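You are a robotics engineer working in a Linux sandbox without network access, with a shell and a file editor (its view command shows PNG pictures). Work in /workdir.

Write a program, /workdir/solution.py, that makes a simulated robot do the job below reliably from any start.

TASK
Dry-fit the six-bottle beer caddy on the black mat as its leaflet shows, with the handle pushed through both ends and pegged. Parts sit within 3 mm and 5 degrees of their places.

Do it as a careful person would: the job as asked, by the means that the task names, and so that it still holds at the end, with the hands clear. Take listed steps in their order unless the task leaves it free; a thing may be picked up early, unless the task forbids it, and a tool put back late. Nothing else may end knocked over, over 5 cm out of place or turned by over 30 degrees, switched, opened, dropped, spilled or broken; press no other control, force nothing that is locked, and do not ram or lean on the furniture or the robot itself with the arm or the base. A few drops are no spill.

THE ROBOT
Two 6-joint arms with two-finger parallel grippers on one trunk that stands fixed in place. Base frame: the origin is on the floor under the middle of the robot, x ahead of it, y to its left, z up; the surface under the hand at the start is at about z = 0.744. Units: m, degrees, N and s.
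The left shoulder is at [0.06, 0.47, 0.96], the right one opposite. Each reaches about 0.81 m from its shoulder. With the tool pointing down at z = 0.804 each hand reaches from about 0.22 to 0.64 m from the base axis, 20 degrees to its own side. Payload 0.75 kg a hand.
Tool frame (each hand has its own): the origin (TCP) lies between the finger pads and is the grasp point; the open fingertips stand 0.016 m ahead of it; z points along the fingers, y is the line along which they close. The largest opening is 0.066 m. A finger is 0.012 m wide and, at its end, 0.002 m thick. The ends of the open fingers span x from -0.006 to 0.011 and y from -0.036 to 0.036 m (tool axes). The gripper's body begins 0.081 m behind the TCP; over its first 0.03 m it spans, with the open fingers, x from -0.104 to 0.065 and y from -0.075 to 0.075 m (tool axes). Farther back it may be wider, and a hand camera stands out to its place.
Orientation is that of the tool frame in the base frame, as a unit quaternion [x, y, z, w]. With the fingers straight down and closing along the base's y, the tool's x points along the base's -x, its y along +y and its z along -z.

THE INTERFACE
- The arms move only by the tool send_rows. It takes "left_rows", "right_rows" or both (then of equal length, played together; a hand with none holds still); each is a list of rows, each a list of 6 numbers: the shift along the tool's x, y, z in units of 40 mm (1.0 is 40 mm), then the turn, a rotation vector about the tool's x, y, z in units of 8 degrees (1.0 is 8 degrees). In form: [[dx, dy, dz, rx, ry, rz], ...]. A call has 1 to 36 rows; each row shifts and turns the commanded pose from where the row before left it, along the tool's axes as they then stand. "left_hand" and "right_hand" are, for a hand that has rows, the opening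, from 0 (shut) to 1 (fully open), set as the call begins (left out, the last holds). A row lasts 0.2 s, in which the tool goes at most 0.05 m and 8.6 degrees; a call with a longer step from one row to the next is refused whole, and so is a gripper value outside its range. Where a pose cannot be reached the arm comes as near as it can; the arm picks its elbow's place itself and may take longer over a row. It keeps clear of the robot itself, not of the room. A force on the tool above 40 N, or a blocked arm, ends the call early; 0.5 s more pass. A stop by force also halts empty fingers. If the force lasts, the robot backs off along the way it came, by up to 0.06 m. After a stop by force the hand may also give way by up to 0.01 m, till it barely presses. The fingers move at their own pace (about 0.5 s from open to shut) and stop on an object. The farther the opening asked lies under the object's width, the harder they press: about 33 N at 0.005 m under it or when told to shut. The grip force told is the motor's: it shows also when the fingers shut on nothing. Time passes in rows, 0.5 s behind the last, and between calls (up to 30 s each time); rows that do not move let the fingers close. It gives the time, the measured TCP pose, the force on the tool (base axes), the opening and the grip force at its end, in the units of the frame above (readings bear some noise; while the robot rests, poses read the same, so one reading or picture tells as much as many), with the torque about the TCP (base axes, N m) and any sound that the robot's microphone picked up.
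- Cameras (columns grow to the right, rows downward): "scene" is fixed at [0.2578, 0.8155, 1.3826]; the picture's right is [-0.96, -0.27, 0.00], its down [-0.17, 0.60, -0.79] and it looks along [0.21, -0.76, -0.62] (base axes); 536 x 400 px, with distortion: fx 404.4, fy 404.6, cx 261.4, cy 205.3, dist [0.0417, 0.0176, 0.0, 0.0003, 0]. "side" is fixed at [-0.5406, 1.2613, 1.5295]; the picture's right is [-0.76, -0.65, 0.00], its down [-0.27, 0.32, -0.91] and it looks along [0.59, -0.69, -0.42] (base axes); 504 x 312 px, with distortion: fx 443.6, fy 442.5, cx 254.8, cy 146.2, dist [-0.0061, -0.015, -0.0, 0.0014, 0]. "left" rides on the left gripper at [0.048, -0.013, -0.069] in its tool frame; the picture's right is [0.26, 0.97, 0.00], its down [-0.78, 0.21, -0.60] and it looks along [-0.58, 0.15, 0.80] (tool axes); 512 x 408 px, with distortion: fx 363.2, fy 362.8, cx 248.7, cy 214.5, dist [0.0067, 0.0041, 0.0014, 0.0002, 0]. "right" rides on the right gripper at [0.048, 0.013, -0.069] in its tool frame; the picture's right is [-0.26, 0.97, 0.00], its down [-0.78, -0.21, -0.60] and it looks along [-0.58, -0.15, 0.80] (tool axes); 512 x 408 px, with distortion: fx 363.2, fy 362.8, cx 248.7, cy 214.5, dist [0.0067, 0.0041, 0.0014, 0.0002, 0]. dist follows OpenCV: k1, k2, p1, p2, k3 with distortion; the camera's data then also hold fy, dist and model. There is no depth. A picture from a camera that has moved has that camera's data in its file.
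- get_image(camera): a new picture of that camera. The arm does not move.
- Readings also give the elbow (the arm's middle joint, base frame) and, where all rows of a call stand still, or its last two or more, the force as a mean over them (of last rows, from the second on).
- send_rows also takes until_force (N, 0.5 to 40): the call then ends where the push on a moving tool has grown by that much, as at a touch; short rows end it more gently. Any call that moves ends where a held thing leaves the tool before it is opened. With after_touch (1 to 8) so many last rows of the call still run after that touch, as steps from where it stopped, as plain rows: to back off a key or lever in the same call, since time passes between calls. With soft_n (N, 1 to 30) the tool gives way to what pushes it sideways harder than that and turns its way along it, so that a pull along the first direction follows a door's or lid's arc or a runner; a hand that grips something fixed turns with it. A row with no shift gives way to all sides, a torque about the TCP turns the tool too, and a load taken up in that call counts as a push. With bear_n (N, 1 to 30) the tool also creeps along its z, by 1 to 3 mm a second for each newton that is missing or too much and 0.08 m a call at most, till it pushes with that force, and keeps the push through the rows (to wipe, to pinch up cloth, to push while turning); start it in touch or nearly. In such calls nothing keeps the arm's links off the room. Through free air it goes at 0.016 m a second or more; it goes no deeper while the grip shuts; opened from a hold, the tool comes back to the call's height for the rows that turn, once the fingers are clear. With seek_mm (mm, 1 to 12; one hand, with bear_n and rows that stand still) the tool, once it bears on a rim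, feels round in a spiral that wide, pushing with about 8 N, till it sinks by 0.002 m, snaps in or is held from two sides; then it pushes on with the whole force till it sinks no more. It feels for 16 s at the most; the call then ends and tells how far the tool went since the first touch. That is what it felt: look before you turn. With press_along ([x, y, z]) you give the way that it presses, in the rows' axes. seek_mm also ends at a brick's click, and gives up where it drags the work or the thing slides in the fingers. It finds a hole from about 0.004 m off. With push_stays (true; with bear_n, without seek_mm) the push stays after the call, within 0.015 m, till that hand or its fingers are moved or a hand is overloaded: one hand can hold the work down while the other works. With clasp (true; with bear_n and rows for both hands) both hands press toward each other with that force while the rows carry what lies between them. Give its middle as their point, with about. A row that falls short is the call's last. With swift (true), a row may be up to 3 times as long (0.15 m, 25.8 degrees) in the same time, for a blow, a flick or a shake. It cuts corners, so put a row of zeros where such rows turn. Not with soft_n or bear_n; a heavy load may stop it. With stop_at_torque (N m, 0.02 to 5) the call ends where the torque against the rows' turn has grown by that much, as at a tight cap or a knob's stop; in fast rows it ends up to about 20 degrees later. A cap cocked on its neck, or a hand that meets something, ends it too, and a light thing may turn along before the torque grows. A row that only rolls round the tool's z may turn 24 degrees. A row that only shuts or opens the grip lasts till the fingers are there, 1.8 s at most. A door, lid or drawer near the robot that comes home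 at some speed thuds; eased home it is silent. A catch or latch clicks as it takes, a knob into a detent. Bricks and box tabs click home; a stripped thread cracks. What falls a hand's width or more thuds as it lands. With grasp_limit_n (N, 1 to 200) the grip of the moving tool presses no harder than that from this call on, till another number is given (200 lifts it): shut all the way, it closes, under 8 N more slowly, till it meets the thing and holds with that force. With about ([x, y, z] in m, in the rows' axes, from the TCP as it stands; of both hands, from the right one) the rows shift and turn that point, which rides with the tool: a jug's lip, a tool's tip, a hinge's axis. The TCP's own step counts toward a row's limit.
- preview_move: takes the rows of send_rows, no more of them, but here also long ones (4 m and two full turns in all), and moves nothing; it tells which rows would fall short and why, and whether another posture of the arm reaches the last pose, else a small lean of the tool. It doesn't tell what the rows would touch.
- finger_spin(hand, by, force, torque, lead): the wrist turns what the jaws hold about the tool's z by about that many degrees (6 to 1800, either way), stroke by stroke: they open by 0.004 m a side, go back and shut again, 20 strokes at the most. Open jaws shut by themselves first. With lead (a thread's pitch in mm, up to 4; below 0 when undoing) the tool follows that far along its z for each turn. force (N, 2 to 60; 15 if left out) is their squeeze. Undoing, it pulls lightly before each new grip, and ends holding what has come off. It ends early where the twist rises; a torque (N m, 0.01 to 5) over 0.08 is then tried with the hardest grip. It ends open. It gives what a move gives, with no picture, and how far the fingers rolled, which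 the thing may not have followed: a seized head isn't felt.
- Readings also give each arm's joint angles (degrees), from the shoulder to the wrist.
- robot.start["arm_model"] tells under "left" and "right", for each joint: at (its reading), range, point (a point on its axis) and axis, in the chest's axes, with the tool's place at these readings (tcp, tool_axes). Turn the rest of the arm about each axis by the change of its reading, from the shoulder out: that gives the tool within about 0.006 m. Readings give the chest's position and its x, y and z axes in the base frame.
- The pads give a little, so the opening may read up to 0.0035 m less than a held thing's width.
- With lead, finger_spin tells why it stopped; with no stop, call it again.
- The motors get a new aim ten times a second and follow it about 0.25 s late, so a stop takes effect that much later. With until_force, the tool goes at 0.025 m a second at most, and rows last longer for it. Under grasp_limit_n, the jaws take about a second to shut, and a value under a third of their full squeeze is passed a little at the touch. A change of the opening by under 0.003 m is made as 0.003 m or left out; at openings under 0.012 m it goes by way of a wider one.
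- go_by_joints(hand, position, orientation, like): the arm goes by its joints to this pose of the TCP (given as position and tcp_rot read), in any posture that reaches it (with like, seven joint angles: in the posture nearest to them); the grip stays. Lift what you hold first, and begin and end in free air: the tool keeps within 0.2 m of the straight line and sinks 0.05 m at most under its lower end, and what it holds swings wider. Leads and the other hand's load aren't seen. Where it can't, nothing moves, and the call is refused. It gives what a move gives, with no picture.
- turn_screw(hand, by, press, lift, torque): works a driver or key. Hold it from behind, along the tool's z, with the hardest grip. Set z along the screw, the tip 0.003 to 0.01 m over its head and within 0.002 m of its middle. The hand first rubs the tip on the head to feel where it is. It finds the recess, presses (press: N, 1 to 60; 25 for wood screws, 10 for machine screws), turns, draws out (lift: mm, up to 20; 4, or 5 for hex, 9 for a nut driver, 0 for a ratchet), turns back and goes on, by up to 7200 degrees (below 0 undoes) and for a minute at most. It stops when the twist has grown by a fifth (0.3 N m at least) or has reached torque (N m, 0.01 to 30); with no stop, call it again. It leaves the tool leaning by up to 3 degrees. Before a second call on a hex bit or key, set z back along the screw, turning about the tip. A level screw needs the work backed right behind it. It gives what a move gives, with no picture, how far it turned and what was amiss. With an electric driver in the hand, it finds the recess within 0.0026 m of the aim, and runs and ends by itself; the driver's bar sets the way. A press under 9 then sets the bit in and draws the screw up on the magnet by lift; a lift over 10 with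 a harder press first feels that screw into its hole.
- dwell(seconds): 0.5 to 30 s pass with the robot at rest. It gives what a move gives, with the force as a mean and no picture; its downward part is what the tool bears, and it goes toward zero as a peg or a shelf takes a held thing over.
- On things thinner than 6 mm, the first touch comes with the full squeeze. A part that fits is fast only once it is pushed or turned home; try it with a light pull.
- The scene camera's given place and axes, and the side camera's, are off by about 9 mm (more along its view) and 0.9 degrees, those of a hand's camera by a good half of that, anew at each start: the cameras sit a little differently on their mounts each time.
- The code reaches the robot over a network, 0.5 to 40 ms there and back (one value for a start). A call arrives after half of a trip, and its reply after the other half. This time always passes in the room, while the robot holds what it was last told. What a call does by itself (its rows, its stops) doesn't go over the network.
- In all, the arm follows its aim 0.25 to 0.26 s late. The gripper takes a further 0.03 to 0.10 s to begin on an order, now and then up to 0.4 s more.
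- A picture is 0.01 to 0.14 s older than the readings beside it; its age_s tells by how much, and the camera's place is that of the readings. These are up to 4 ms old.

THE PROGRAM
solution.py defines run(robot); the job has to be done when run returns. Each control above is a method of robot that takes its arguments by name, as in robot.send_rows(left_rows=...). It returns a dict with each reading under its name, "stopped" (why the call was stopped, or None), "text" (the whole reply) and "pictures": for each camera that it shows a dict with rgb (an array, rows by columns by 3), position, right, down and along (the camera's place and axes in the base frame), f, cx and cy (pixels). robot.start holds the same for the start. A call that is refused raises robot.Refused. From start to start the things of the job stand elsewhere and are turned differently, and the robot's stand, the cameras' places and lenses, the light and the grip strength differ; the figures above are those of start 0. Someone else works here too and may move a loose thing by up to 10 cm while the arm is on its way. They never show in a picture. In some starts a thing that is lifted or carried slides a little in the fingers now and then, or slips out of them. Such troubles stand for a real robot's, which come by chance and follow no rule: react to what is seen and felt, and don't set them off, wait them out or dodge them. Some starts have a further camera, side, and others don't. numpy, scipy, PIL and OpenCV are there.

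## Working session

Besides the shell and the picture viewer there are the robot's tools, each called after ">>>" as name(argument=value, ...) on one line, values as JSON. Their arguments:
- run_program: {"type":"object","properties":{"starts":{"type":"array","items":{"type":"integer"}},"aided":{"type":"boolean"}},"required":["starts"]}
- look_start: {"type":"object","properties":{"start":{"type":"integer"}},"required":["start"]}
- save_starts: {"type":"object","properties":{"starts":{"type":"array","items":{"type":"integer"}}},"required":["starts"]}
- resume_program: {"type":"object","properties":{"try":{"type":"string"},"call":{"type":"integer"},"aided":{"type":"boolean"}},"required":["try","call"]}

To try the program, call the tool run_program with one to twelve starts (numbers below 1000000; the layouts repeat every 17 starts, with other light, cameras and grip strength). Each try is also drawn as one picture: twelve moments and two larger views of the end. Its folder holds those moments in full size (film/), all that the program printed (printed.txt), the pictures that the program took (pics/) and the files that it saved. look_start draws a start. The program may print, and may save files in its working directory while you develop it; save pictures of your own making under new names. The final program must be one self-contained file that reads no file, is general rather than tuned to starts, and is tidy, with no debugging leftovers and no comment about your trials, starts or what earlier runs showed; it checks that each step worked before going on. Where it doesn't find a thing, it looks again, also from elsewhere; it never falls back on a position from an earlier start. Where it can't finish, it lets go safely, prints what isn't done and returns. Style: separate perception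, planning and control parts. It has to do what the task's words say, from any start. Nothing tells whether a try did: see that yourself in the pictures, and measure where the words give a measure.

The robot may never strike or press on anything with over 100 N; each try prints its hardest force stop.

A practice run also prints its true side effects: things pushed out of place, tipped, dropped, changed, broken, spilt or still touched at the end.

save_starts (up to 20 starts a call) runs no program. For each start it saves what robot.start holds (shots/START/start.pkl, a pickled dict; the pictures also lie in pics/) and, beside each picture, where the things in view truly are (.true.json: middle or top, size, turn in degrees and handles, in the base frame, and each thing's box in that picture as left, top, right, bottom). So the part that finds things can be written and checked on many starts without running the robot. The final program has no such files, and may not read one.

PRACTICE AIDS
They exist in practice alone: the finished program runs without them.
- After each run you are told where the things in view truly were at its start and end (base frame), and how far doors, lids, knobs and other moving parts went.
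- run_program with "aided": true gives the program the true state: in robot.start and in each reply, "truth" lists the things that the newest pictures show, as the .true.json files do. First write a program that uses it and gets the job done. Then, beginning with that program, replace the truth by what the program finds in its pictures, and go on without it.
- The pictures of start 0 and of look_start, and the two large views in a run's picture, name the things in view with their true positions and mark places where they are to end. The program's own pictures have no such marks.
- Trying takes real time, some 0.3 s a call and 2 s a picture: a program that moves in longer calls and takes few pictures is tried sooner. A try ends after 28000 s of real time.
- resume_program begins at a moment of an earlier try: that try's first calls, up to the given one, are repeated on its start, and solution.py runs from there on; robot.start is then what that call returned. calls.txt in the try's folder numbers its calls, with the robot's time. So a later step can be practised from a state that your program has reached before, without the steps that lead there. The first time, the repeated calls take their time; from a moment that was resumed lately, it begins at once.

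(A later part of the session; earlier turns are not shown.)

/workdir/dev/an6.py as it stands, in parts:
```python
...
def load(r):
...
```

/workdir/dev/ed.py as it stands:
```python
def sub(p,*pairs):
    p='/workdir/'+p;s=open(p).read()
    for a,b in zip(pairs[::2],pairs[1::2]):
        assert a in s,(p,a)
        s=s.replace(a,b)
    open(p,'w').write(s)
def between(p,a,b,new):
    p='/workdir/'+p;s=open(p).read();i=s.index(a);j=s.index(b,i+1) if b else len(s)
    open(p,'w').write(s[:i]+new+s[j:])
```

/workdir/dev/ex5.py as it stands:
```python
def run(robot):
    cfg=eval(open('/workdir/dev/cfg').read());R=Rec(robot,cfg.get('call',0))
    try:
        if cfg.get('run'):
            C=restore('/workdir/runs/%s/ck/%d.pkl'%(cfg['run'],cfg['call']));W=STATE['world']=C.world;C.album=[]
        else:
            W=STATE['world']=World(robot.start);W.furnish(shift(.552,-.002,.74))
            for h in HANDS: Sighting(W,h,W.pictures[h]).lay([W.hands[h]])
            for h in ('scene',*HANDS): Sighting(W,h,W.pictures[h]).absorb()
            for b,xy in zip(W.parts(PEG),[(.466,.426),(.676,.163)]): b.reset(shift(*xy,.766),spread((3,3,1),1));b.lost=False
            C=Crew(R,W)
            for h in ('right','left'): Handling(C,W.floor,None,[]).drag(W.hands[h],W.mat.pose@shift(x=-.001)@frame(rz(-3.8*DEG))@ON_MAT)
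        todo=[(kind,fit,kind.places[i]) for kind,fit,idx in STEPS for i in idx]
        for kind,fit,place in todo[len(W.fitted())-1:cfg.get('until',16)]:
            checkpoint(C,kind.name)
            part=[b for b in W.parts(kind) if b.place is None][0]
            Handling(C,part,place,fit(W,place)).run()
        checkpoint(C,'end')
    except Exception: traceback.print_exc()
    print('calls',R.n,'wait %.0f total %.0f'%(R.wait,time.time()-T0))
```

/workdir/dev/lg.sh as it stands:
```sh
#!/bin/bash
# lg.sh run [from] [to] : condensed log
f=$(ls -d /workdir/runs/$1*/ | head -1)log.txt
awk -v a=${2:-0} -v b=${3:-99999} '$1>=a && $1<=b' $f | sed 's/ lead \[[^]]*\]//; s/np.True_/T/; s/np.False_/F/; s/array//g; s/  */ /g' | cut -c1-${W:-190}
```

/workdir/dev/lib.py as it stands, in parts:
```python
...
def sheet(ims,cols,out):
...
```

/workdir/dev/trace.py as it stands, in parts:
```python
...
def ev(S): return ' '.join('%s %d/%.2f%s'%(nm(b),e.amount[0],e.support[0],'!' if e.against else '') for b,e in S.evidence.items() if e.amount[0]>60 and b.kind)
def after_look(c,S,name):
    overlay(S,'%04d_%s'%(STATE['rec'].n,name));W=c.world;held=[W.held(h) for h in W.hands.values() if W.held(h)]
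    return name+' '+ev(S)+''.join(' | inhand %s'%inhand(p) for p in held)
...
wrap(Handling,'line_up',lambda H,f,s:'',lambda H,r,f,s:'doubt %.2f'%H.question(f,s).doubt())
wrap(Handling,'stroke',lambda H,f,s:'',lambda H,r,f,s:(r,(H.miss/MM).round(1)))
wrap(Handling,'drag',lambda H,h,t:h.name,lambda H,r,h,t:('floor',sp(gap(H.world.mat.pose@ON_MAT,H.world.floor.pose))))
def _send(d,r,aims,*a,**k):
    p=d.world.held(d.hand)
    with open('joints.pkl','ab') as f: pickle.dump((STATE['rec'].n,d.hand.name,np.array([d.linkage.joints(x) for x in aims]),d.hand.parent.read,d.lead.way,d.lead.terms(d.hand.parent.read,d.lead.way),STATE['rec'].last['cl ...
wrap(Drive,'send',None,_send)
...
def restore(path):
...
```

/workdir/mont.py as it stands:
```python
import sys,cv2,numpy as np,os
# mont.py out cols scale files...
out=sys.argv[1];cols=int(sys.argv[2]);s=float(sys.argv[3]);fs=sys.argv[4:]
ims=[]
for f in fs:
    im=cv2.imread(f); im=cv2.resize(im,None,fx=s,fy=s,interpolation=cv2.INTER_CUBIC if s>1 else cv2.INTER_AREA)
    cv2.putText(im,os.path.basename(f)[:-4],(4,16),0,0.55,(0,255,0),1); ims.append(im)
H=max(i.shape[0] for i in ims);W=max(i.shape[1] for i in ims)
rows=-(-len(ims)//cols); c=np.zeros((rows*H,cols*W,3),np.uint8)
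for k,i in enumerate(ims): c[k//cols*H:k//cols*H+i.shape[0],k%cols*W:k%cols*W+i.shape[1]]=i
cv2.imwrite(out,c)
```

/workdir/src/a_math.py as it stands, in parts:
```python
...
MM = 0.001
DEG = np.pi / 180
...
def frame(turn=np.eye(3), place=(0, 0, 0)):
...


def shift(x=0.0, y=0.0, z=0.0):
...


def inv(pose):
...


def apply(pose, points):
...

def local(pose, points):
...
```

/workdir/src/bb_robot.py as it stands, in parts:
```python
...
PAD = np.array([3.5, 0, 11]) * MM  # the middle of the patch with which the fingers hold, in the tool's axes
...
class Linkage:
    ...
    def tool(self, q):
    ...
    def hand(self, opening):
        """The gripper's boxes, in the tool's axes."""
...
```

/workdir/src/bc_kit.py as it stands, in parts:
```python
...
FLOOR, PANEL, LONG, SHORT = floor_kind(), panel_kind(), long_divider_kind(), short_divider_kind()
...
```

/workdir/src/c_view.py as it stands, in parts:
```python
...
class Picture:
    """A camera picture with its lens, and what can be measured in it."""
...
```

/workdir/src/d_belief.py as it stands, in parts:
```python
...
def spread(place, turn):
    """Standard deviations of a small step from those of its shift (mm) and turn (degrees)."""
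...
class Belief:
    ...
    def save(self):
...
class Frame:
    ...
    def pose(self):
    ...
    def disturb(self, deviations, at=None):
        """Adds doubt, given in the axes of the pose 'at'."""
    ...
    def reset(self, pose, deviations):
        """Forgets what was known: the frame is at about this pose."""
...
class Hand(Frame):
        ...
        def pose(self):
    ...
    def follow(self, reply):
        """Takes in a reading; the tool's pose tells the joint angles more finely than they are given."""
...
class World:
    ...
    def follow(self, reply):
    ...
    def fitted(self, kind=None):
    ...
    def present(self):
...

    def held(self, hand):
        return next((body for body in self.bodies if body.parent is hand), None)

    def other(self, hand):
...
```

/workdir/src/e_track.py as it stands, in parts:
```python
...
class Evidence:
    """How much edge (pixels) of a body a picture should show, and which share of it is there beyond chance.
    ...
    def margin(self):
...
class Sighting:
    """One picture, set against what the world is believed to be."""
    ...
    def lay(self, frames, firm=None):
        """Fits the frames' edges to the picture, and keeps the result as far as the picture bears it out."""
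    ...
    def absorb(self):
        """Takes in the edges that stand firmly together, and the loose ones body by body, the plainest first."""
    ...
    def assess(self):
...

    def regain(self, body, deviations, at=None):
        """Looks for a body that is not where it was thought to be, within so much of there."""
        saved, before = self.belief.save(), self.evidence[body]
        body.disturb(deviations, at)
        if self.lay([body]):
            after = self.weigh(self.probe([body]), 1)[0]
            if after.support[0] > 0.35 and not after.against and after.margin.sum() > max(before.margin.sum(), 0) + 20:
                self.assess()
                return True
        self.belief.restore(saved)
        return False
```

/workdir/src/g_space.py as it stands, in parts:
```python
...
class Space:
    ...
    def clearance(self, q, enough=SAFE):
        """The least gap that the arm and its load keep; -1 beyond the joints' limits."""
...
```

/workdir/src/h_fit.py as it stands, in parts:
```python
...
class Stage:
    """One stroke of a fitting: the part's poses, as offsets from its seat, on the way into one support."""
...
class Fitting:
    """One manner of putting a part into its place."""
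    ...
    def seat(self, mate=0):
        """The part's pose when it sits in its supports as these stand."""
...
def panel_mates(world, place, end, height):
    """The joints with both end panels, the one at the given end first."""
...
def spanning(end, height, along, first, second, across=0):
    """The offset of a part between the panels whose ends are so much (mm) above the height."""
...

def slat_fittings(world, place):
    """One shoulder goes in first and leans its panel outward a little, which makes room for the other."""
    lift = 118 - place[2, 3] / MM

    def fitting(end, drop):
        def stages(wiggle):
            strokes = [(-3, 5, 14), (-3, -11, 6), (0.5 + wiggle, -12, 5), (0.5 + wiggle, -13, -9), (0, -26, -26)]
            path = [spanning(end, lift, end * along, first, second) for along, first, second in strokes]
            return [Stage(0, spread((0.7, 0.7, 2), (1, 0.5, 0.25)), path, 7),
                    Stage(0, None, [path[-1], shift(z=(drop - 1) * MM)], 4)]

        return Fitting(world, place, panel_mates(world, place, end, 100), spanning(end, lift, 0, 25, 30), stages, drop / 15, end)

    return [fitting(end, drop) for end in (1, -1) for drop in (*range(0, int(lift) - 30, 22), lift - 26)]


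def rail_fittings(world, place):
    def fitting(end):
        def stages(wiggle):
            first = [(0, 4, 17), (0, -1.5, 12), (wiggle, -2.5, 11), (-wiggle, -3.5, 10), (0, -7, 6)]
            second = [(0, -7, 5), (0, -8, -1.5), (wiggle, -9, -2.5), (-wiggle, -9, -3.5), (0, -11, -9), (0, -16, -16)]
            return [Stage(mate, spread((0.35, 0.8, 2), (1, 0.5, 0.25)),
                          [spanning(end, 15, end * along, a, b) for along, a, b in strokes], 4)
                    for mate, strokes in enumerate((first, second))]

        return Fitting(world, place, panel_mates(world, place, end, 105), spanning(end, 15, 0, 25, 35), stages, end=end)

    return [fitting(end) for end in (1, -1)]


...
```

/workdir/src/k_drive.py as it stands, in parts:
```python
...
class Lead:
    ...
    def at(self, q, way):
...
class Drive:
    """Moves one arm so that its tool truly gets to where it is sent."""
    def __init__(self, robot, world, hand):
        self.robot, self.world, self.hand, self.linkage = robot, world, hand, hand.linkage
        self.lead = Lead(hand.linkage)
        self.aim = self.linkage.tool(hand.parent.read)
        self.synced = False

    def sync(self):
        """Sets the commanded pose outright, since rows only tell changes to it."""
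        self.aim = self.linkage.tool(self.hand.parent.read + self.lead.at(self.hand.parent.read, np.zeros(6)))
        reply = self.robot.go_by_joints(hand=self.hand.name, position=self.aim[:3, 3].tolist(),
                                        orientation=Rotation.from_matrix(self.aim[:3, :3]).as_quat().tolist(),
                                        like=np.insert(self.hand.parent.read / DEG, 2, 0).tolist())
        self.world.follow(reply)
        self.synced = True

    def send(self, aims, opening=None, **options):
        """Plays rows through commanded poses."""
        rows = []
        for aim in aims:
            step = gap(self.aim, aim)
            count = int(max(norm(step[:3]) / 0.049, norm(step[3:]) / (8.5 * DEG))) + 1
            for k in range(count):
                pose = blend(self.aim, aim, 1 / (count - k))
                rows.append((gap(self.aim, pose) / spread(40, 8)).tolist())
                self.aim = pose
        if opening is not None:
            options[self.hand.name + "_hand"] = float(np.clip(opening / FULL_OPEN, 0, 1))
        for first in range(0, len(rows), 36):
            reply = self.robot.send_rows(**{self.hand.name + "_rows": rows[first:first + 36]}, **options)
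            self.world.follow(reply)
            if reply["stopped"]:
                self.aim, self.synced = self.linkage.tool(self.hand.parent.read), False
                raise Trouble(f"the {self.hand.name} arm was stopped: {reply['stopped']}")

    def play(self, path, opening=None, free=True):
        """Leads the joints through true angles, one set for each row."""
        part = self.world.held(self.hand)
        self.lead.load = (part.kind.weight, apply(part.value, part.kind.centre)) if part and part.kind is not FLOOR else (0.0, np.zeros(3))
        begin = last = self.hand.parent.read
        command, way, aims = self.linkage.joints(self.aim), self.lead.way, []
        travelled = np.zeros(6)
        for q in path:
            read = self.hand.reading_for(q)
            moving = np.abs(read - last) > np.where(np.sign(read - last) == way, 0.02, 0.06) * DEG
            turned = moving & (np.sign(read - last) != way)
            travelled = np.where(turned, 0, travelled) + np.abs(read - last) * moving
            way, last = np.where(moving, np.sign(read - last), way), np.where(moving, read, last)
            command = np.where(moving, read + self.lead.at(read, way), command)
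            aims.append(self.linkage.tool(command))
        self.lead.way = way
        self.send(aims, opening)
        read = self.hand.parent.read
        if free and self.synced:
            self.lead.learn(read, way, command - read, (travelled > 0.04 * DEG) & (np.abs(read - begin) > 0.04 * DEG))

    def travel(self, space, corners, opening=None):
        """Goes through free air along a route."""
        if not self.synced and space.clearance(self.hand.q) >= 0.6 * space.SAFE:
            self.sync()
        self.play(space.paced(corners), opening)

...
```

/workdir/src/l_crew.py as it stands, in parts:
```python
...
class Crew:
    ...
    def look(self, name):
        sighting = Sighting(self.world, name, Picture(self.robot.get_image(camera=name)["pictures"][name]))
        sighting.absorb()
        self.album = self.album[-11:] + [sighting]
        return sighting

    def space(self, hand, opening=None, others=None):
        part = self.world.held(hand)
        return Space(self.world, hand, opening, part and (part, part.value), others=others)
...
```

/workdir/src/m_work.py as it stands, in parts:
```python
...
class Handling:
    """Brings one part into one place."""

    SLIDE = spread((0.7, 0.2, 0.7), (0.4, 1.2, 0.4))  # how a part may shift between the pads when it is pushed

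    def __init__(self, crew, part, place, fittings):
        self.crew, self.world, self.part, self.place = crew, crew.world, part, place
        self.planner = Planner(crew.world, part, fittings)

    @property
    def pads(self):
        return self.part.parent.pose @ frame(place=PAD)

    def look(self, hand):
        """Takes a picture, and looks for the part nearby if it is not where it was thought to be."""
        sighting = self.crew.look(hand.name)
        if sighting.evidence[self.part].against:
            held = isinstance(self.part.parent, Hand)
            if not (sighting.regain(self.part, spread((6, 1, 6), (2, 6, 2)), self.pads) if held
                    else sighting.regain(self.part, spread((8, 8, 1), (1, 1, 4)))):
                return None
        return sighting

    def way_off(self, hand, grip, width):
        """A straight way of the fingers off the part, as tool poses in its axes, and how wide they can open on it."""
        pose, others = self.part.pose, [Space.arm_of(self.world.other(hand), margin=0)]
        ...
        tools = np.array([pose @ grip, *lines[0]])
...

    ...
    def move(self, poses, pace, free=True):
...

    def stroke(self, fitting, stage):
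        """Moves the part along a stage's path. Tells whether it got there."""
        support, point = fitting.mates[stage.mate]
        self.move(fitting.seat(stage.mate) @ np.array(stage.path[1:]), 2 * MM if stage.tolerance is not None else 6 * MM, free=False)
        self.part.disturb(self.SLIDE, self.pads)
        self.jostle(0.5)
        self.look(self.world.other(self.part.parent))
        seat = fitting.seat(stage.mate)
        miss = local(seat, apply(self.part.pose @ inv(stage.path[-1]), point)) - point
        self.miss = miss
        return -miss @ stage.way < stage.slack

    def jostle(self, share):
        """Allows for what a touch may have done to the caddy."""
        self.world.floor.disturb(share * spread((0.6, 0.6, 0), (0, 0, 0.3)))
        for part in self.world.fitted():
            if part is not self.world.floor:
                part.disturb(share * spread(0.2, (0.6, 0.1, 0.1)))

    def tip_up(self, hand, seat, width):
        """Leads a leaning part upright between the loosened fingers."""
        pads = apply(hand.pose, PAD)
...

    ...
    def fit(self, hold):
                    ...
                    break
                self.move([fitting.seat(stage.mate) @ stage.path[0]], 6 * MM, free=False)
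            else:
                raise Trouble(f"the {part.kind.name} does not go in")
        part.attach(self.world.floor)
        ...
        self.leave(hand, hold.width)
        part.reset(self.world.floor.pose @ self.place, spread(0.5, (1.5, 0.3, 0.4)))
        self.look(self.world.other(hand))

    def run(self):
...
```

```bash
cd /workdir; cat > /tmp/e.py <<'EOF'
exec(open('dev/ed.py').read())
between('src/h_fit.py','def slat_fittings','def rail_fittings','''def slat_fittings(world, place):
    """One shoulder goes in first and leans its panel outward a little, which makes room for the other.

    The tenons are then laid against the posts, which lead them into the slots."""
    lift, outward = 118 - place[2, 3] / MM, np.sign(place[1, 3])

    def fitting(end, drop):
        def stages(wiggle):
            strokes = [(-3, -0.7, 5, 14), (-3, -0.7, -10, 6), (0.5 + wiggle, -0.4, -10, 5), (0.5 + wiggle, -0.4, -10, -9),
                       (0, wiggle, -11, -11), (0, wiggle, -21, -21), (0, 0.5, -27, -27)]
            path = [spanning(end, lift, end * along, first, second, outward * across) for along, across, first, second in strokes]
            return [Stage(0, spread((0.7, 0.7, 2), (1, 0.5, 0.25)), path, 6),
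                    Stage(0, None, [path[-1], shift(z=(drop - 1) * MM)], 4)]

        return Fitting(world, place, panel_mates(world, place, end, 100), spanning(end, lift, 0, 25, 30), stages, drop / 15, end)

    return [fitting(end, drop) for end in (1, -1) for drop in (*range(0, int(lift) - 30, 22), lift - 26)]


''')
between('src/k_drive.py','        self.synced = False\n\n    def sync','    def send','''        self.drift = np.inf  # how many calls ago the commanded pose was set outright

    def sync(self):
        """Sets the commanded pose outright, since rows only tell changes to it."""
        aim = self.aim
        if np.isinf(self.drift):
            aim = self.linkage.tool(self.hand.parent.read + self.lead.at(self.hand.parent.read, np.zeros(6)))
        try:
            reply = self.robot.go_by_joints(hand=self.hand.name, position=aim[:3, 3].tolist(),
                                            orientation=Rotation.from_matrix(aim[:3, :3]).as_quat().tolist(),
                                            like=np.insert(self.hand.parent.read / DEG, 2, 0).tolist())
        except self.robot.Refused:
            return
        self.world.follow(reply)
        self.aim, self.drift = aim, 0

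''')
sub('src/k_drive.py','''            self.world.follow(reply)
            if reply["stopped"]:
                self.aim, self.synced = self.linkage.tool(self.hand.parent.read), False
''','''            self.world.follow(reply)
            self.drift += 1
            if reply["stopped"]:
                self.aim, self.drift = self.linkage.tool(self.hand.parent.read), np.inf
''','if free and self.synced:','if free and np.isfinite(self.drift):',
'if not self.synced and space.clearance(self.hand.q) >= 0.6 * space.SAFE:','if self.drift > (30 if space.load else 5) and space.clearance(self.hand.q) >= 0.6 * space.SAFE:')
sub('src/l_crew.py','''        sighting.absorb()
''','''        sighting.absorb()
        doubted = [part for part, evidence in sighting.evidence.items() if part.kind and evidence.against]
        for part in sorted(doubted, key=lambda each: sighting.evidence[each].margin[0])[:3]:
            if sighting.evidence[part].against:
                sighting.regain(part, *part.play())
''')
sub('src/d_belief.py','''    @property
    def boxes(self):
        return self.shape.boxes.at(self.pose)
''','''    @property
    def boxes(self):
        return self.shape.boxes.at(self.pose)

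    def play(self):
        """How a part may have shifted unseen, and the pose in whose axes that is told."""
        if isinstance(self.parent, Hand):
            return spread((6, 1, 6), (2, 6, 2)), self.parent.pose @ frame(place=PAD)
        if self.place is not None and self.kind is not FLOOR:
            return spread((1.5, 1, 3), (2.5, 1, 0.7)), self.pose
        return spread((8, 8, 0.5), (0.3, 0.3, 4)), frame(place=self.pose[:3, 3])
''')
between('src/m_work.py','    def look(self, hand):','    def way_off','''    def look(self, hand):
        return self.crew.look(hand.name)

''')
between('src/m_work.py','    def stroke(self','    def tip_up','''    def stroke(self, fitting, stage):
        """Moves the part along a stage's path. Tells whether it got there."""
        self.move(fitting.seat(stage.mate) @ np.array(stage.path[1:]), 2 * MM if stage.tolerance is not None else 6 * MM, free=False)
        self.part.disturb(self.SLIDE, self.pads)
        self.jostle()
        self.look(self.world.other(self.part.parent))
        points = np.array([point for _, point in fitting.mates])
        misses = local(fitting.seat(stage.mate), apply(self.part.pose @ inv(stage.path[-1]), points)) - points
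        self.miss = misses
        return np.all(-misses @ stage.way < stage.slack)

    def jostle(self):
        """Allows for what a touch may have done to the caddy."""
        self.world.floor.disturb(spread((0.3, 0.3, 0), (0, 0, 0.15)))
        for part in self.world.fitted():
            if part is not self.world.floor:
                part.disturb(spread(0.1, (0.7 if part.kind is PANEL else 0.3, 0.05, 0.05)))

''')
sub('src/m_work.py','''                self.move([fitting.seat(stage.mate) @ stage.path[0]], 6 * MM, free=False)
''','''                self.move([fitting.seat(stage.mate) @ stage.path[0]], 6 * MM, free=False)
                self.jostle()
''','''        part.reset(self.world.floor.pose @ self.place, spread(0.5, (1.5, 0.3, 0.4)))
''','''        part.reset(self.world.floor.pose @ self.place, spread(0.5, (1.5, 0.3, 0.4)))
        self.jostle()
''')
sub('dev/trace.py',"STATE['rec'].last['clock'],","STATE['rec'].last['clock'],")
sub('dev/ex5.py',"C.album=[]\n","C.album=[]\n            for d in C.drives.values(): d.drift=getattr(d,'drift',100)\n")
EOF
python3 /tmp/e.py; python3 build.py dev/trace.py dev/ex5.py; echo "dict(until=16,run='012_start2',call=312)" > dev/cfg
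```

```text
2406 lines
```

>>> resume_program(try="012_start2", call=312)

```text
start 2: the program ran to its end; ended at 638 s after 57 calls; force stops 1, the hardest at 40 N; side effects: cad rail1 is still touched; picture: runs/013_start2/film.png
truly, at the start (base frame, m): caddy floor middle [0.552, -0.002, 0.751], turned -90.0 degrees; end panel middle [0.505, -0.332, 0.874], turned 0.0 degrees; pale slat middle [0.419, 0.395, 0.763], turned 0.0 degrees; red slat middle [0.419, 0.227, 0.763], turned 0.0 degrees; pale slat middle [0.419, 0.311, 0.763], turned 0.0 degrees; top rail middle [0.35, -0.002, 0.757], turned -90.0 degrees; short divider middle [0.505, -0.207, 0.781], turned 0.0 degrees; handle peg middle [0.466, 0.426, 0.766], turned 120.0 degrees; end panel middle [0.505, -0.395, 0.874], turned 0.0 degrees; pale slat middle [0.419, 0.353, 0.763], turned 0.0 degrees; red slat middle [0.419, 0.185, 0.763], turned 0.0 degrees; pale slat middle [0.419, 0.269, 0.763], turned 0.0 degrees; top rail middle [0.413, -0.002, 0.757], turned -88.0 degrees; short divider middle [0.505, -0.267, 0.781], turned 0.0 degrees; handle peg middle [0.676, 0.163, 0.766], turned -28.0 degrees; long divider middle [0.335, -0.292, 0.786], turned -90.0 degrees
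truly, at the end (base frame, m): caddy floor middle [0.555, -0.002, 0.751], turned -92.0 degrees; end panel middle [0.556, -0.11, 0.875], turned -2.0 degrees; pale slat middle [0.481, 0.003, 0.839], turned -91.0 degrees; red slat middle [0.48, 0.003, 0.814], turned 89.0 degrees; pale slat middle [0.48, 0.002, 0.788], turned 89.0 degrees; top rail middle [0.35, -0.002, 0.757], turned -90.0 degrees; short divider middle [0.555, -0.036, 0.796], turned -2.0 degrees; handle peg middle [0.466, 0.426, 0.766], turned 120.0 degrees; end panel middle [0.558, 0.113, 0.872], turned 178.0 degrees; pale slat middle [0.633, -0.002, 0.838], turned -91.0 degrees; red slat middle [0.632, -0.002, 0.812], turned 89.0 degrees; pale slat middle [0.632, -0.003, 0.786], turned 89.0 degrees; top rail middle [0.64, -0.001, 0.865], turned -90.0 degrees; short divider middle [0.557, 0.036, 0.795], turned -2.0 degrees; handle peg middle [0.676, 0.163, 0.766], turned -28.0 degrees; long divider middle [0.556, 0.0, 0.793], turned 88.0 degrees
Traceback (most recent call last):
  File "solution.py", line 2403, in run
    Handling(C,part,place,fit(W,place)).run()
    ~~~~~~~~~~~~~~~~~~~~~~~~~~~~~~~~~~~~~~~^^
  File "solution.py", line 2291, in run
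    return self.fit(holds[0])
           ~~~~~~~~^^^^^^^^^^
  File "solution.py", line 2319, in g
    try: r=f(self,*a,**k)
           ~^^^^^^^^^^^^^
  File "solution.py", line 2270, in fit
    self.move([fitting.seat(stage.mate) @ stage.path[0]], 6 * MM, free=False)
    ~~~~~~~~~^^^^^^^^^^^^^^^^^^^^^^^^^^^^^^^^^^^^^^^^^^^^^^^^^^^^^^^^^^^^^^^^
  File "solution.py", line 2176, in move
    self.crew.drives[self.part.parent].glide(np.array(poses) @ inv(self.part.value), pace, free=free)
    ~~~~~~~~~~~~~~~~~~~~~~~~~~~~~~~~~~~~~~~~^^^^^^^^^^^^^^^^^^^^^^^^^^^^^^^^^^^^^^^^^^^^^^^^^^^^^^^^^
  File "solution.py", line 2319, in g
    try: r=f(self,*a,**k)
           ~^^^^^^^^^^^^^
  File "solution.py", line 2013, in glide
    self.play(self.linkage.joints(np.array(line + line[-1:])), opening, free)
    ~~~~~~~~~^^^^^^^^^^^^^^^^^^^^^^^^^^^^^^^^^^^^^^^^^^^^^^^^^^^^^^^^^^^^^^^^
  File "solution.py", line 1994, in play
    self.send(aims, opening)
    ~~~~~~~~~^^^^^^^^^^^^^^^
  File "solution.py", line 2319, in g
    try: r=f(self,*a,**k)
           ~^^^^^^^^^^^^^
  File "solution.py", line 1976, in send
    raise Trouble(f"the {self.hand.name} arm was stopped: {reply['stopped']}")
<run_path>.Trouble: the right arm was stopped: stopped in row 3 (right hand): the force on the tool passed its limit at 40 N (the readings are from after the stop); the commanded pose is now the measured one
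calls 369 wait 48 total 136
```

```bash
cd /workdir; W=200 dev/lg.sh 013 | sed 's/ \(peg\|short_div\|long_div\|red_slat\|pale_slat\)[a-z]*[0-9] [0-9]*\/[-0-9.]*!\?//g' | grep -v "travel\|best" | tail -62
```

```text
 337 102 fit -> (([-0. , 0.5, 0.6, 0. , 0.1, 0.2]), 'floor', ([-1.1, 0. , 0.9, 0.2, -0.1, -3.2]))
 337 102 CHECKPOINT top rail 337
 337 103 take top_rail0 right c[-126. 0. 0.] tilt 52 head 91 q[ 26. 42. 107. 87. 46. -139.] cost 3.1
 339 104 look -> right floor0 691/0.58 end_panel0 977/0.55 end_panel1 428/0.54 top_rail0 499/0.66 top_rail1 727/0.59 handle0 225/0.48
 340 105 glide -> right err [ 0.3 0.4 -0.1] 0.5 F [-6. -4. 6.] w 39.5
 341 105 look -> right floor0 440/0.74 end_panel0 384/0.68 end_panel1 314/0.56 top_rail0 590/0.65 top_rail1 357/0.49
 342 106 glide -> right err [0.6 0.3 0.9] 0.3 F [-8. -4. 6.] w 39.5
 342 106 settle [ 0.8 0.5 0.3 0.3 -0.1 0.2]
 342 106 settle -> (True, ([ 0.8, 0.5, 0.3, 0.3, -0.1, 0.2]))
 343 106 grip -> right F [-6. -4. 7.] w 30.8
 343 106 take -> [-0.8 -0. 0.2 -0. -0. -0. ]
 344 106 glide -> right err [ 0.4 1.1 -1.1] 0.5 F [ 10. 5. -11.] w 30.8
 344 106 fit top_rail0 fitting 0.0 right c[-126. -0. 0.] tilt 52 head 86 q[ 17. 60. 43. 54. 65. -88.] cost 6.9
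 345 109 line_up 
 347 112 regain -> ('floor0', True)
 347 112 look -> left floor0 177/0.78 end_panel0 131/0.28! end_panel1 118/0.03! pale_
 348 113 glide -> right err [0.7 0.5 6.6] 0.9 F [-1. -1. 3.] w 31.2
 349 114 regain -> ('pale_slat2', False)
 349 114 regain -> ('pale_slat0', False)
 349 114 regain -> ('red_slat0', True)
 349 114 look -> left floor0 188/0.72 end_panel0 173/0.15! end_panel1 169/-0.01! pale_s
 350 115 regain -> ('end_panel0', True)
 350 115 regain -> ('pale_slat2', False)
 350 115 look -> right end_panel0 789/0.43 top_rail0 606/0.67 | inhand [-0.6 0. -0.1 -0. -0. -0.3]
 350 115 settle [ -0.1 -10.8 -6. -0.7 -0.1 -2.5]
 354 117 settle -> (False, ([-0.2, 0.1, 2.9, 3.6, 0.4, -0.2]))
 354 117 line_up -> doubt 3.02
 354 117 stroke 
 355 119 glide -> right err [0.7 1.1 1.7] 0.2 F [7. 2. 3.] w 30.8
 356 120 regain -> ('pale_slat2', True)
 356 120 regain -> ('pale_slat0', True)
 356 120 regain -> ('end_panel1', False)
 356 120 look -> left floor0 154/0.76 end_panel0 307/0.23 end_panel1 164/-0.01! pale_slat
 356 120 stroke -> (T, ([[-1.3, 0.2, 1.3],
 356 120 line_up 
 359 124 regain -> ('top_rail0', True)
 359 124 regain -> ('end_panel0', True)
 359 124 regain -> ('pale_slat0', True)
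 359 124 look -> left floor0 128/0.58 end_panel0 153/0.49 end_panel1 930/0.43 pale_slat2 5
 360 125 glide -> right err [-1.2 3.3 7.3] 0.4 F [-7. -3. 3.] w 31.2
 361 126 regain -> ('end_panel1', True)
 361 126 regain -> ('long_divider0', True)
 361 126 regain -> ('red_slat0', False)
 361 126 look -> left floor0 211/0.32 end_panel0 174/0.04! end_panel1 860/0.47 pale_sl
 362 127 regain -> ('end_panel1', False)
 362 127 regain -> ('red_slat0', True)
 362 127 regain -> ('end_panel0', True)
 362 127 look -> right end_panel0 561/0.44 end_panel1 150/0.11! top_rail0 340/0.32! | inhand [ 7.7 -0.2 6.7 -1.9 -3.7 -1. ]
 362 127 settle [-1.7 3.9 -6.8 -0.1 -0.3 -1. ]
 366 131 settle -> (False, ([-1. , -3.9, -4.6, -0.1, 0. , 0.8]))
 366 131 line_up -> doubt 2.39
 366 131 stroke 
 367 133 glide -> right err [ 1.3 -0.2 12. ] 1.3 F [-19. -10. 12.] w 31.2
 368 134 regain -> ('pale_slat2', True)
 368 134 regain -> ('red_slat0', True)
 368 134 regain -> ('end_panel0', True)
 368 134 look -> left floor0 176/0.15! end_panel0 146/0.62 end_panel1 892/0.46 pale_slat
 368 134 stroke -> (F, ([[ 1. , -4.2, 12.2],
 369 136 TEXT ['stops so far: 1, the hardest at 40 N', 'stopped in row 3 (right hand): the force on the tool passed its limit at 40 N (the readings are from after the stop); the commanded pose is now 
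 369 136 send TROUBLE the right arm was stopped: stopped in row 3 (right hand): the force on the tool passed its limit at 40 N (the readings are from after the stop); the commanded pose is now the mea
 369 136 glide TROUBLE the right arm was stopped: stopped in row 3 (right hand): the force on the tool passed its limit at 40 N (the readings are from after the stop); the commanded pose is now the me
 369 136 fit TROUBLE the right arm was stopped: stopped in row 3 (right hand): the force on the tool passed its limit at 40 N (the readings are from after the stop); the commanded pose is now the meas
```

```bash
cd /workdir; d=runs/013_start2/ov; python3 mont.py v/a.png 2 0.62 $d/0347_left.jpg $d/0349_left.jpg $d/0350_right.jpg $d/0359_left.jpg; grep -a "^ 34[5-7]" runs/013_start2/log.txt | cut -c1-330
```

```text
 345   109   travel -> 5 corners q[ 17.  57.  43.  56.  67. -87.] right err [-0.  -1.2 -7. ] 0.5 lead [ 0.19 -1.34 -0.2   0.26 -0.24  0.13] F [14.  5. -0.] w 31.2
 345   109   line_up 
 345   110     best -> left promise 1.70
 346   112     travel -> 3 corners q[  50.   46.   40.  -41.   38. -154.] left err [-1.8 -0.8 -0.1] 0.2 lead [-0.15 -0.32 -1.24  0.19 -0.21 -0.72] F [-16.  18.  -3.] w 65.7
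 347   112     regain -> ('floor0', True)
 347   112     look -> left floor0 177/0.78 end_panel0 131/0.28! end_panel1 118/0.03! long_divider0 452/0.06! short_divider0 329/0.49 short_divider1 247/0.50 red_slat0 479/-0.10! pale_slat0 423/-0.05! pale_slat2 268/-0.25! top_rail0 1126/0.65 | inhand [-0.8 -0.   0.2  0.3  0.1  0.1]
```

View /workdir/v/a.png

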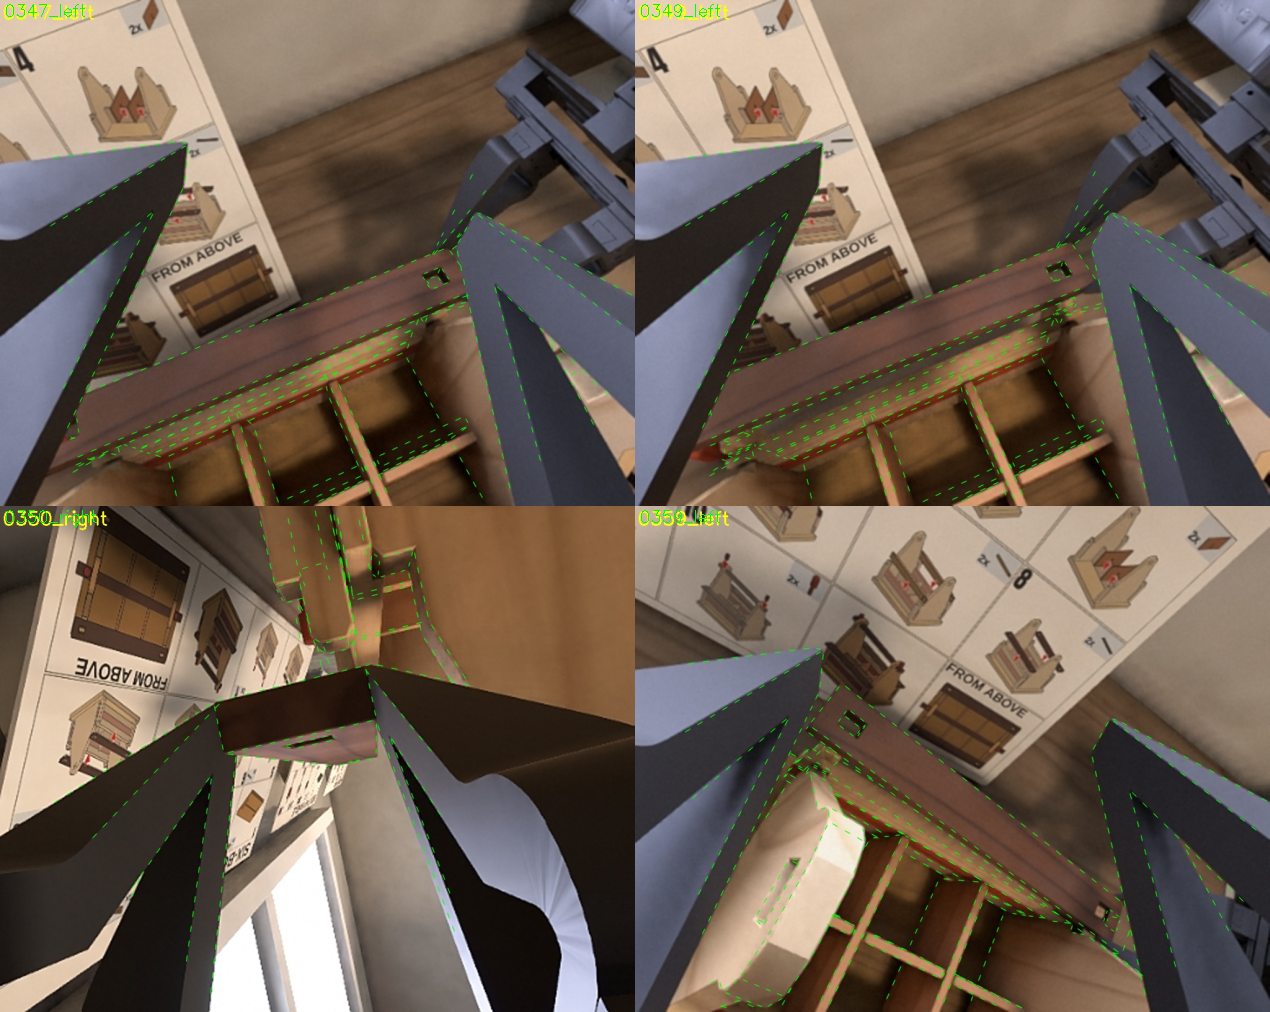

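```bash
cd /workdir; cat > /tmp/e.py <<'EOF'
exec(open('dev/ed.py').read())
between('src/e_track.py','    def regain(self',None,'''    def total(self, bodies):
        return sum((self.evidence[body] for body in bodies), Evidence())

    def regain(self, body):
        """Looks near its last place for a body that is not there, and for what is fitted to it."""
        frames = self.world.family(body)
        saved, known, before, overall = self.belief.save(), self.evidence, self.total(frames), self.total(self.evidence)
        body.disturb(*body.play())
        if self.lay(frames):
            self.assess()
            after = self.total(frames)
            gain = min(after.margin[0] - max(before.margin[0], 0), self.total(self.evidence).margin[0] - overall.margin[0])
            if after.support[0] > 0.35 and not after.against and gain > 15:
                return True
        self.belief.restore(saved)
        self.evidence, self.eye = known, self.camera.pose
        return False

    def review(self, recent=None):
        """Looks again for the caddy, and for the parts that can shift, if the picture speaks against them."""
        floor, family = self.world.floor, self.world.family(self.world.floor)
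        if self.total(family).margin[0] < 0.08 * self.total(family).amount[0] - 10:
            self.regain(floor)
        free = [part for part in self.evidence if part.kind and (part.place is None or part.kind is PANEL or part is recent)]
        for part in sorted(free, key=lambda each: self.evidence[each].margin[0]):
            if self.evidence[part].against:
                self.regain(part)
''')
between('src/l_crew.py','    def look(self','        self.album = self','''    def look(self, name, recent=None):
        sighting = Sighting(self.world, name, Picture(self.robot.get_image(camera=name)["pictures"][name]))
        sighting.absorb()
        sighting.review(recent)
''')
sub('src/d_belief.py','''    def held(self, hand):''','''    def family(self, body):
        return [each for each in self.present() if body in (each, each.parent)]

    def held(self, hand):''')
sub('src/m_work.py','return self.crew.look(hand.name)','return self.crew.look(hand.name, self.part)')
sub('dev/trace.py','def after_look(c,S,name):','def after_look(c,S,name,*a):',"(r,(H.miss/MM).round(1))","(r,(H.miss/MM).round(1).tolist())")
EOF
python3 /tmp/e.py; python3 build.py dev/trace.py dev/ex5.py; echo "dict(until=16,run='013_start2',call=337)" > dev/cfg
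```

```text
2422 lines
```

>>> resume_program(try="013_start2", call=337)

```text
start 2: the program ran to its end; ended at 885 s after 171 calls; force stops 0; side effects: none; picture: runs/014_start2/film.png
truly, at the start (base frame, m): caddy floor middle [0.552, -0.002, 0.751], turned -90.0 degrees; end panel middle [0.505, -0.332, 0.874], turned 0.0 degrees; pale slat middle [0.419, 0.395, 0.763], turned 0.0 degrees; red slat middle [0.419, 0.227, 0.763], turned 0.0 degrees; pale slat middle [0.419, 0.311, 0.763], turned 0.0 degrees; top rail middle [0.35, -0.002, 0.757], turned -90.0 degrees; short divider middle [0.505, -0.207, 0.781], turned 0.0 degrees; handle peg middle [0.466, 0.426, 0.766], turned 120.0 degrees; end panel middle [0.505, -0.395, 0.874], turned 0.0 degrees; pale slat middle [0.419, 0.353, 0.763], turned 0.0 degrees; red slat middle [0.419, 0.185, 0.763], turned 0.0 degrees; pale slat middle [0.419, 0.269, 0.763], turned 0.0 degrees; top rail middle [0.413, -0.002, 0.757], turned -88.0 degrees; short divider middle [0.505, -0.267, 0.781], turned 0.0 degrees; handle peg middle [0.676, 0.163, 0.766], turned -28.0 degrees; long divider middle [0.335, -0.292, 0.786], turned -90.0 degrees
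truly, at the end (base frame, m): caddy floor middle [0.552, -0.001, 0.751], turned -93.0 degrees; end panel middle [0.545, -0.114, 0.872], turned -3.0 degrees; pale slat middle [0.476, 0.002, 0.837], turned -93.0 degrees; red slat middle [0.476, 0.002, 0.811], turned 87.0 degrees; pale slat middle [0.476, 0.003, 0.785], turned 87.0 degrees; top rail middle [0.467, 0.003, 0.856], turned -93.0 degrees; short divider middle [0.55, -0.038, 0.795], turned -3.0 degrees; handle peg middle [0.545, -0.128, 0.985], turned 13.0 degrees; end panel middle [0.558, 0.111, 0.872], turned 177.0 degrees; pale slat middle [0.628, -0.006, 0.837], turned -93.0 degrees; red slat middle [0.627, -0.006, 0.811], turned 87.0 degrees; pale slat middle [0.627, -0.006, 0.785], turned 87.0 degrees; top rail middle [0.636, -0.006, 0.856], turned -93.0 degrees; short divider middle [0.554, 0.034, 0.795], turned -3.0 degrees; handle peg middle [0.558, 0.126, 0.985], turned -80.0 degrees; long divider middle [0.552, -0.002, 0.792], turned 87.0 degrees
calls 508 wait 138 total 178
```

View /workdir/runs/014_start2/film.png

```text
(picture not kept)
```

```bash
cd /workdir; W=150 dev/lg.sh 014 | grep -a "take \|fit \|stroke ->\|regain\|settle ->\|line_up ->" | head -80
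```

```text
 337 16 take top_rail0 right c[-126. 0. 0.] tilt 52 head 91 q[ 26. 42. 107. 87. 46. -139.] cost 3.1
 342 19 settle -> (True, ([ 0.2, 1. , 0.2, -0.1, 0. , 0.1]))
 343 19 take -> [-0.3 -0. 0.2 0. 0. -0. ]
 344 20 fit top_rail0 fitting 0.0 right c[-126. -0. 0.] tilt 52 head 86 q[ 17. 60. 43. 54. 65. -88.] cost 6.6
 350 26 settle -> (True, ([-0. , 0.9, -1.3, -0.4, 0.5, -0. ]))
 350 26 line_up -> doubt 1.23
 352 28 stroke -> (T, [[0.2, -0.6, -5.3], [0.2, -1.6, -3.7]])
 362 38 settle -> (False, ([0.2, 0.6, 2.4, 0.5, 0.1, 0.1]))
 362 38 line_up -> doubt 1.02
 364 40 stroke -> (F, [[-0.3, 0.4, 4.1], [-0.3, -0.1, 2.5]])
 370 46 settle -> (True, ([-0.1, 0.3, -1.2, 0. , 0.1, -0. ]))
 370 46 line_up -> doubt 1.25
 372 49 stroke -> (T, [[0.1, 0.2, 0.5], [0.1, 0.3, -0.6]])
 375 50 fit -> (([-0.3, -0. , -0.3, 0.4, -0.3, -0.1]), 'floor', ([-0.2, -0.1, 1. , 0.2, -0.1, -3.2]))
 375 51 take top_rail1 left c[40. 0. 0.] tilt 8 head -91 q[ 54. 44. 82. 6. 48. 140.] cost 0.8
 380 54 settle -> (True, ([-1.1, 0.9, -0. , -0.4, -0.2, -0.2]))
 381 55 take -> [ 1.3 -0. 0.1 0. 0.2 0. ]
 382 55 fit top_rail1 fitting 0.0 left c[39. -0. 0.] tilt 8 head -92 q[ 44. 52. 44. 6. 78. 129.] cost 1.3
 391 61 settle -> (True, ([ 0.1, 0.3, 1.3, -0.6, 0.4, -0.2]))
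 391 61 line_up -> doubt 2.02
 393 63 stroke -> (T, [[0.5, 0.5, 0.1], [0.5, 0.5, -0.0]])
 399 71 settle -> (True, ([-0.3, -0.5, -1.5, 0.1, -0.3, 0.1]))
 399 71 line_up -> doubt 1.38
 401 75 stroke -> (T, [[0.4, -0.7, 1.9], [0.4, 0.4, 2.4]])
 404 76 fit -> (([ 0.6, 0.1, 0.3, -0.2, 0. , -0.2]), 'floor', ([-0.7, -0.6, 1. , 0.2, -0.1, -3.4]))
 404 77 take handle0 left c[138. 0. 0.] tilt 38 head -95 q[ 43. 30. 122. 85. 29. -130.] cost 1.1
 410 81 settle -> (True, ([-0.5, -0.2, -0.5, -0.2, -0.2, 0. ]))
 411 82 take -> [-0.4 0. 0.7 -0. 0.1 -0. ]
 412 82 fit handle0 fitting 0.0 left c[137. -0. -0.] tilt 38 head -94 q[ 23. 44. 45. 36. 80. -74.] cost 0.8
 422 90 settle -> (False, ([-0.2, -0.9, -1. , 0. , -0.2, -0. ]))
 422 90 line_up -> doubt 1.44
 424 93 stroke -> (T, [[-0.5, 1.7, -0.4], [-0.5, 2.5, -1.0]])
 426 98 stroke -> (F, [[-8.8, -0.3, -0.9], [-8.8, 0.5, -2.4]])
 429 108 stroke -> (T, [[-2.8, 0.9, -1.0], [-2.8, 1.3, -2.7]])
 436 118 settle -> (True, ([-0.4, 0.1, -0.3, -0.2, 0. , -0. ]))
 436 118 line_up -> doubt 2.02
 438 122 stroke -> (T, [[-2.4, 0.3, -1.0], [-2.4, 0.2, -1.6]])
 440 124 stroke -> (T, [[0.0, 0.0, -1.0], [0.0, -0.0, -0.8]])
 443 126 fit -> (([ 0.2, -0.4, -0.3, 0.6, 0.1, -0.1]), 'floor', ([-0.8, -0.6, 0.9, 0.2, -0.1, -3.1]))
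 443 128 take peg0 left c[ 0. -0. 19.] tilt 67 head 60 q[ 34. 43. 111. -76. 71. 153.] cost 0.0
 448 132 regain -> ('peg0', True)
 449 132 settle -> (True, ([-1.4, -0.3, 0.2, -0. , 0.1, 0. ]))
 450 132 take -> [ 1.2 0. 0.1 0. -0.2 0. ]
 451 133 fit peg0 fitting 1.0 left c[-0. -0. 18.] tilt 68 head -49 q[52. 53. 36. -8. 23. 9.] cost 2.8
 462 141 settle -> (True, ([ 0.1, 0.3, -0.1, -0.3, 0.5, 0.5]))
 462 141 line_up -> doubt 2.91
 464 144 stroke -> (T, [[0.7, 0.4, -1.8]])
 466 145 stroke -> (T, [[0.0, -0.7, -1.5]])
 469 146 fit -> (([ 0.2, -0.5, -0. , -0.2, -0. , 0. ]), 'floor', ([-1. , -1.3, 0.9, 0.2, -0.1, -3. ]))
 469 147 take peg1 left c[-0. 0. 19.] tilt 45 head -46 q[ 22. 58. 59. 42. 26. 124.] cost 2.7
 472 150 regain -> ('floor0', True)
 472 150 regain -> ('peg1', True)
 477 152 settle -> (False, ([-0.7, 0.2, -1.9, 0.5, 0.2, -0.1]))
 478 152 take -> [ 0.6 -0. 1.8 -0. -0.3 -0. ]
 479 153 fit peg1 fitting 1.0 left c[ 1. -1. 18.] tilt 45 head -94 q[ 21. 41. 46. 44. 80. 104.] cost 1.0
 490 163 settle -> (False, ([ 0.6, -2.3, 2.7, 0. , -0.1, -0.3]))
 490 163 line_up -> doubt 3.89
 492 166 stroke -> (F, [[-0.1, -0.0, 7.0]])
 501 171 settle -> (False, ([-0.2, -1.3, 0.6, 1. , -0.3, 1. ]))
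 501 171 line_up -> doubt 4.21
 503 174 stroke -> (T, [[-0.6, 1.1, -0.4]])
 505 176 stroke -> (T, [[-0.5, 0.8, 1.8]])
 508 178 fit -> (([-0.1, -0.5, -0.4, -1.1, 0.1, -0. ]), 'floor', ([-0.7, -6.8, 0.5, -0.4, -0.1, -3.4]))
```

```bash
cd /workdir
ls shots/0 shots/0/pics; cat > dev/red.py <<'EOF'
exec(open('/workdir/dev/lib.py').read())
ims=[]
for s in (0,3,5,9,11,13):
    st=pickle.load(open('shots/%d/start.pkl'%s,'rb'))
    rgb=cv2.GaussianBlur(np.asarray(st['pictures']['left']['rgb'],np.float32),(0,0),1)+4
    r,g,b=np.log(rgb).transpose(2,0,1)
    v=(r-g)-0.5*(g-b)
    ims+=[np.asarray(st['pictures']['left']['rgb'])[::2,::2,::-1].astype(np.uint8),cv2.applyColorMap(np.clip(v*255,0,255).astype(np.uint8),cv2.COLORMAP_JET)[::2,::2]]
    print(s,np.percentile(v,[5,50,80,90,95,98,99.5]))
sheet(ims,4,'v/a.png')
EOF
python3 dev/red.py
```

```text
shots/0:
pics
start.pkl

shots/0/pics:
000_left.json
000_left.png
000_left.true.json
000_right.json
000_right.png
000_right.true.json
000_scene.json
000_scene.png
000_scene.true.json
000_side.json
000_side.png
000_side.true.json
0 [0.048 0.111 0.148 0.202 0.294 0.659 0.707]
3 [0.028 0.098 0.134 0.207 0.271 0.619 0.69 ]
5 [0.015 0.096 0.138 0.162 0.273 0.606 0.655]
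9 [0.014 0.095 0.141 0.24  0.299 0.645 0.712]
11 [0.039 0.133 0.181 0.272 0.391 0.625 0.738]
13 [0.058 0.121 0.154 0.254 0.664 0.733 0.801]
```

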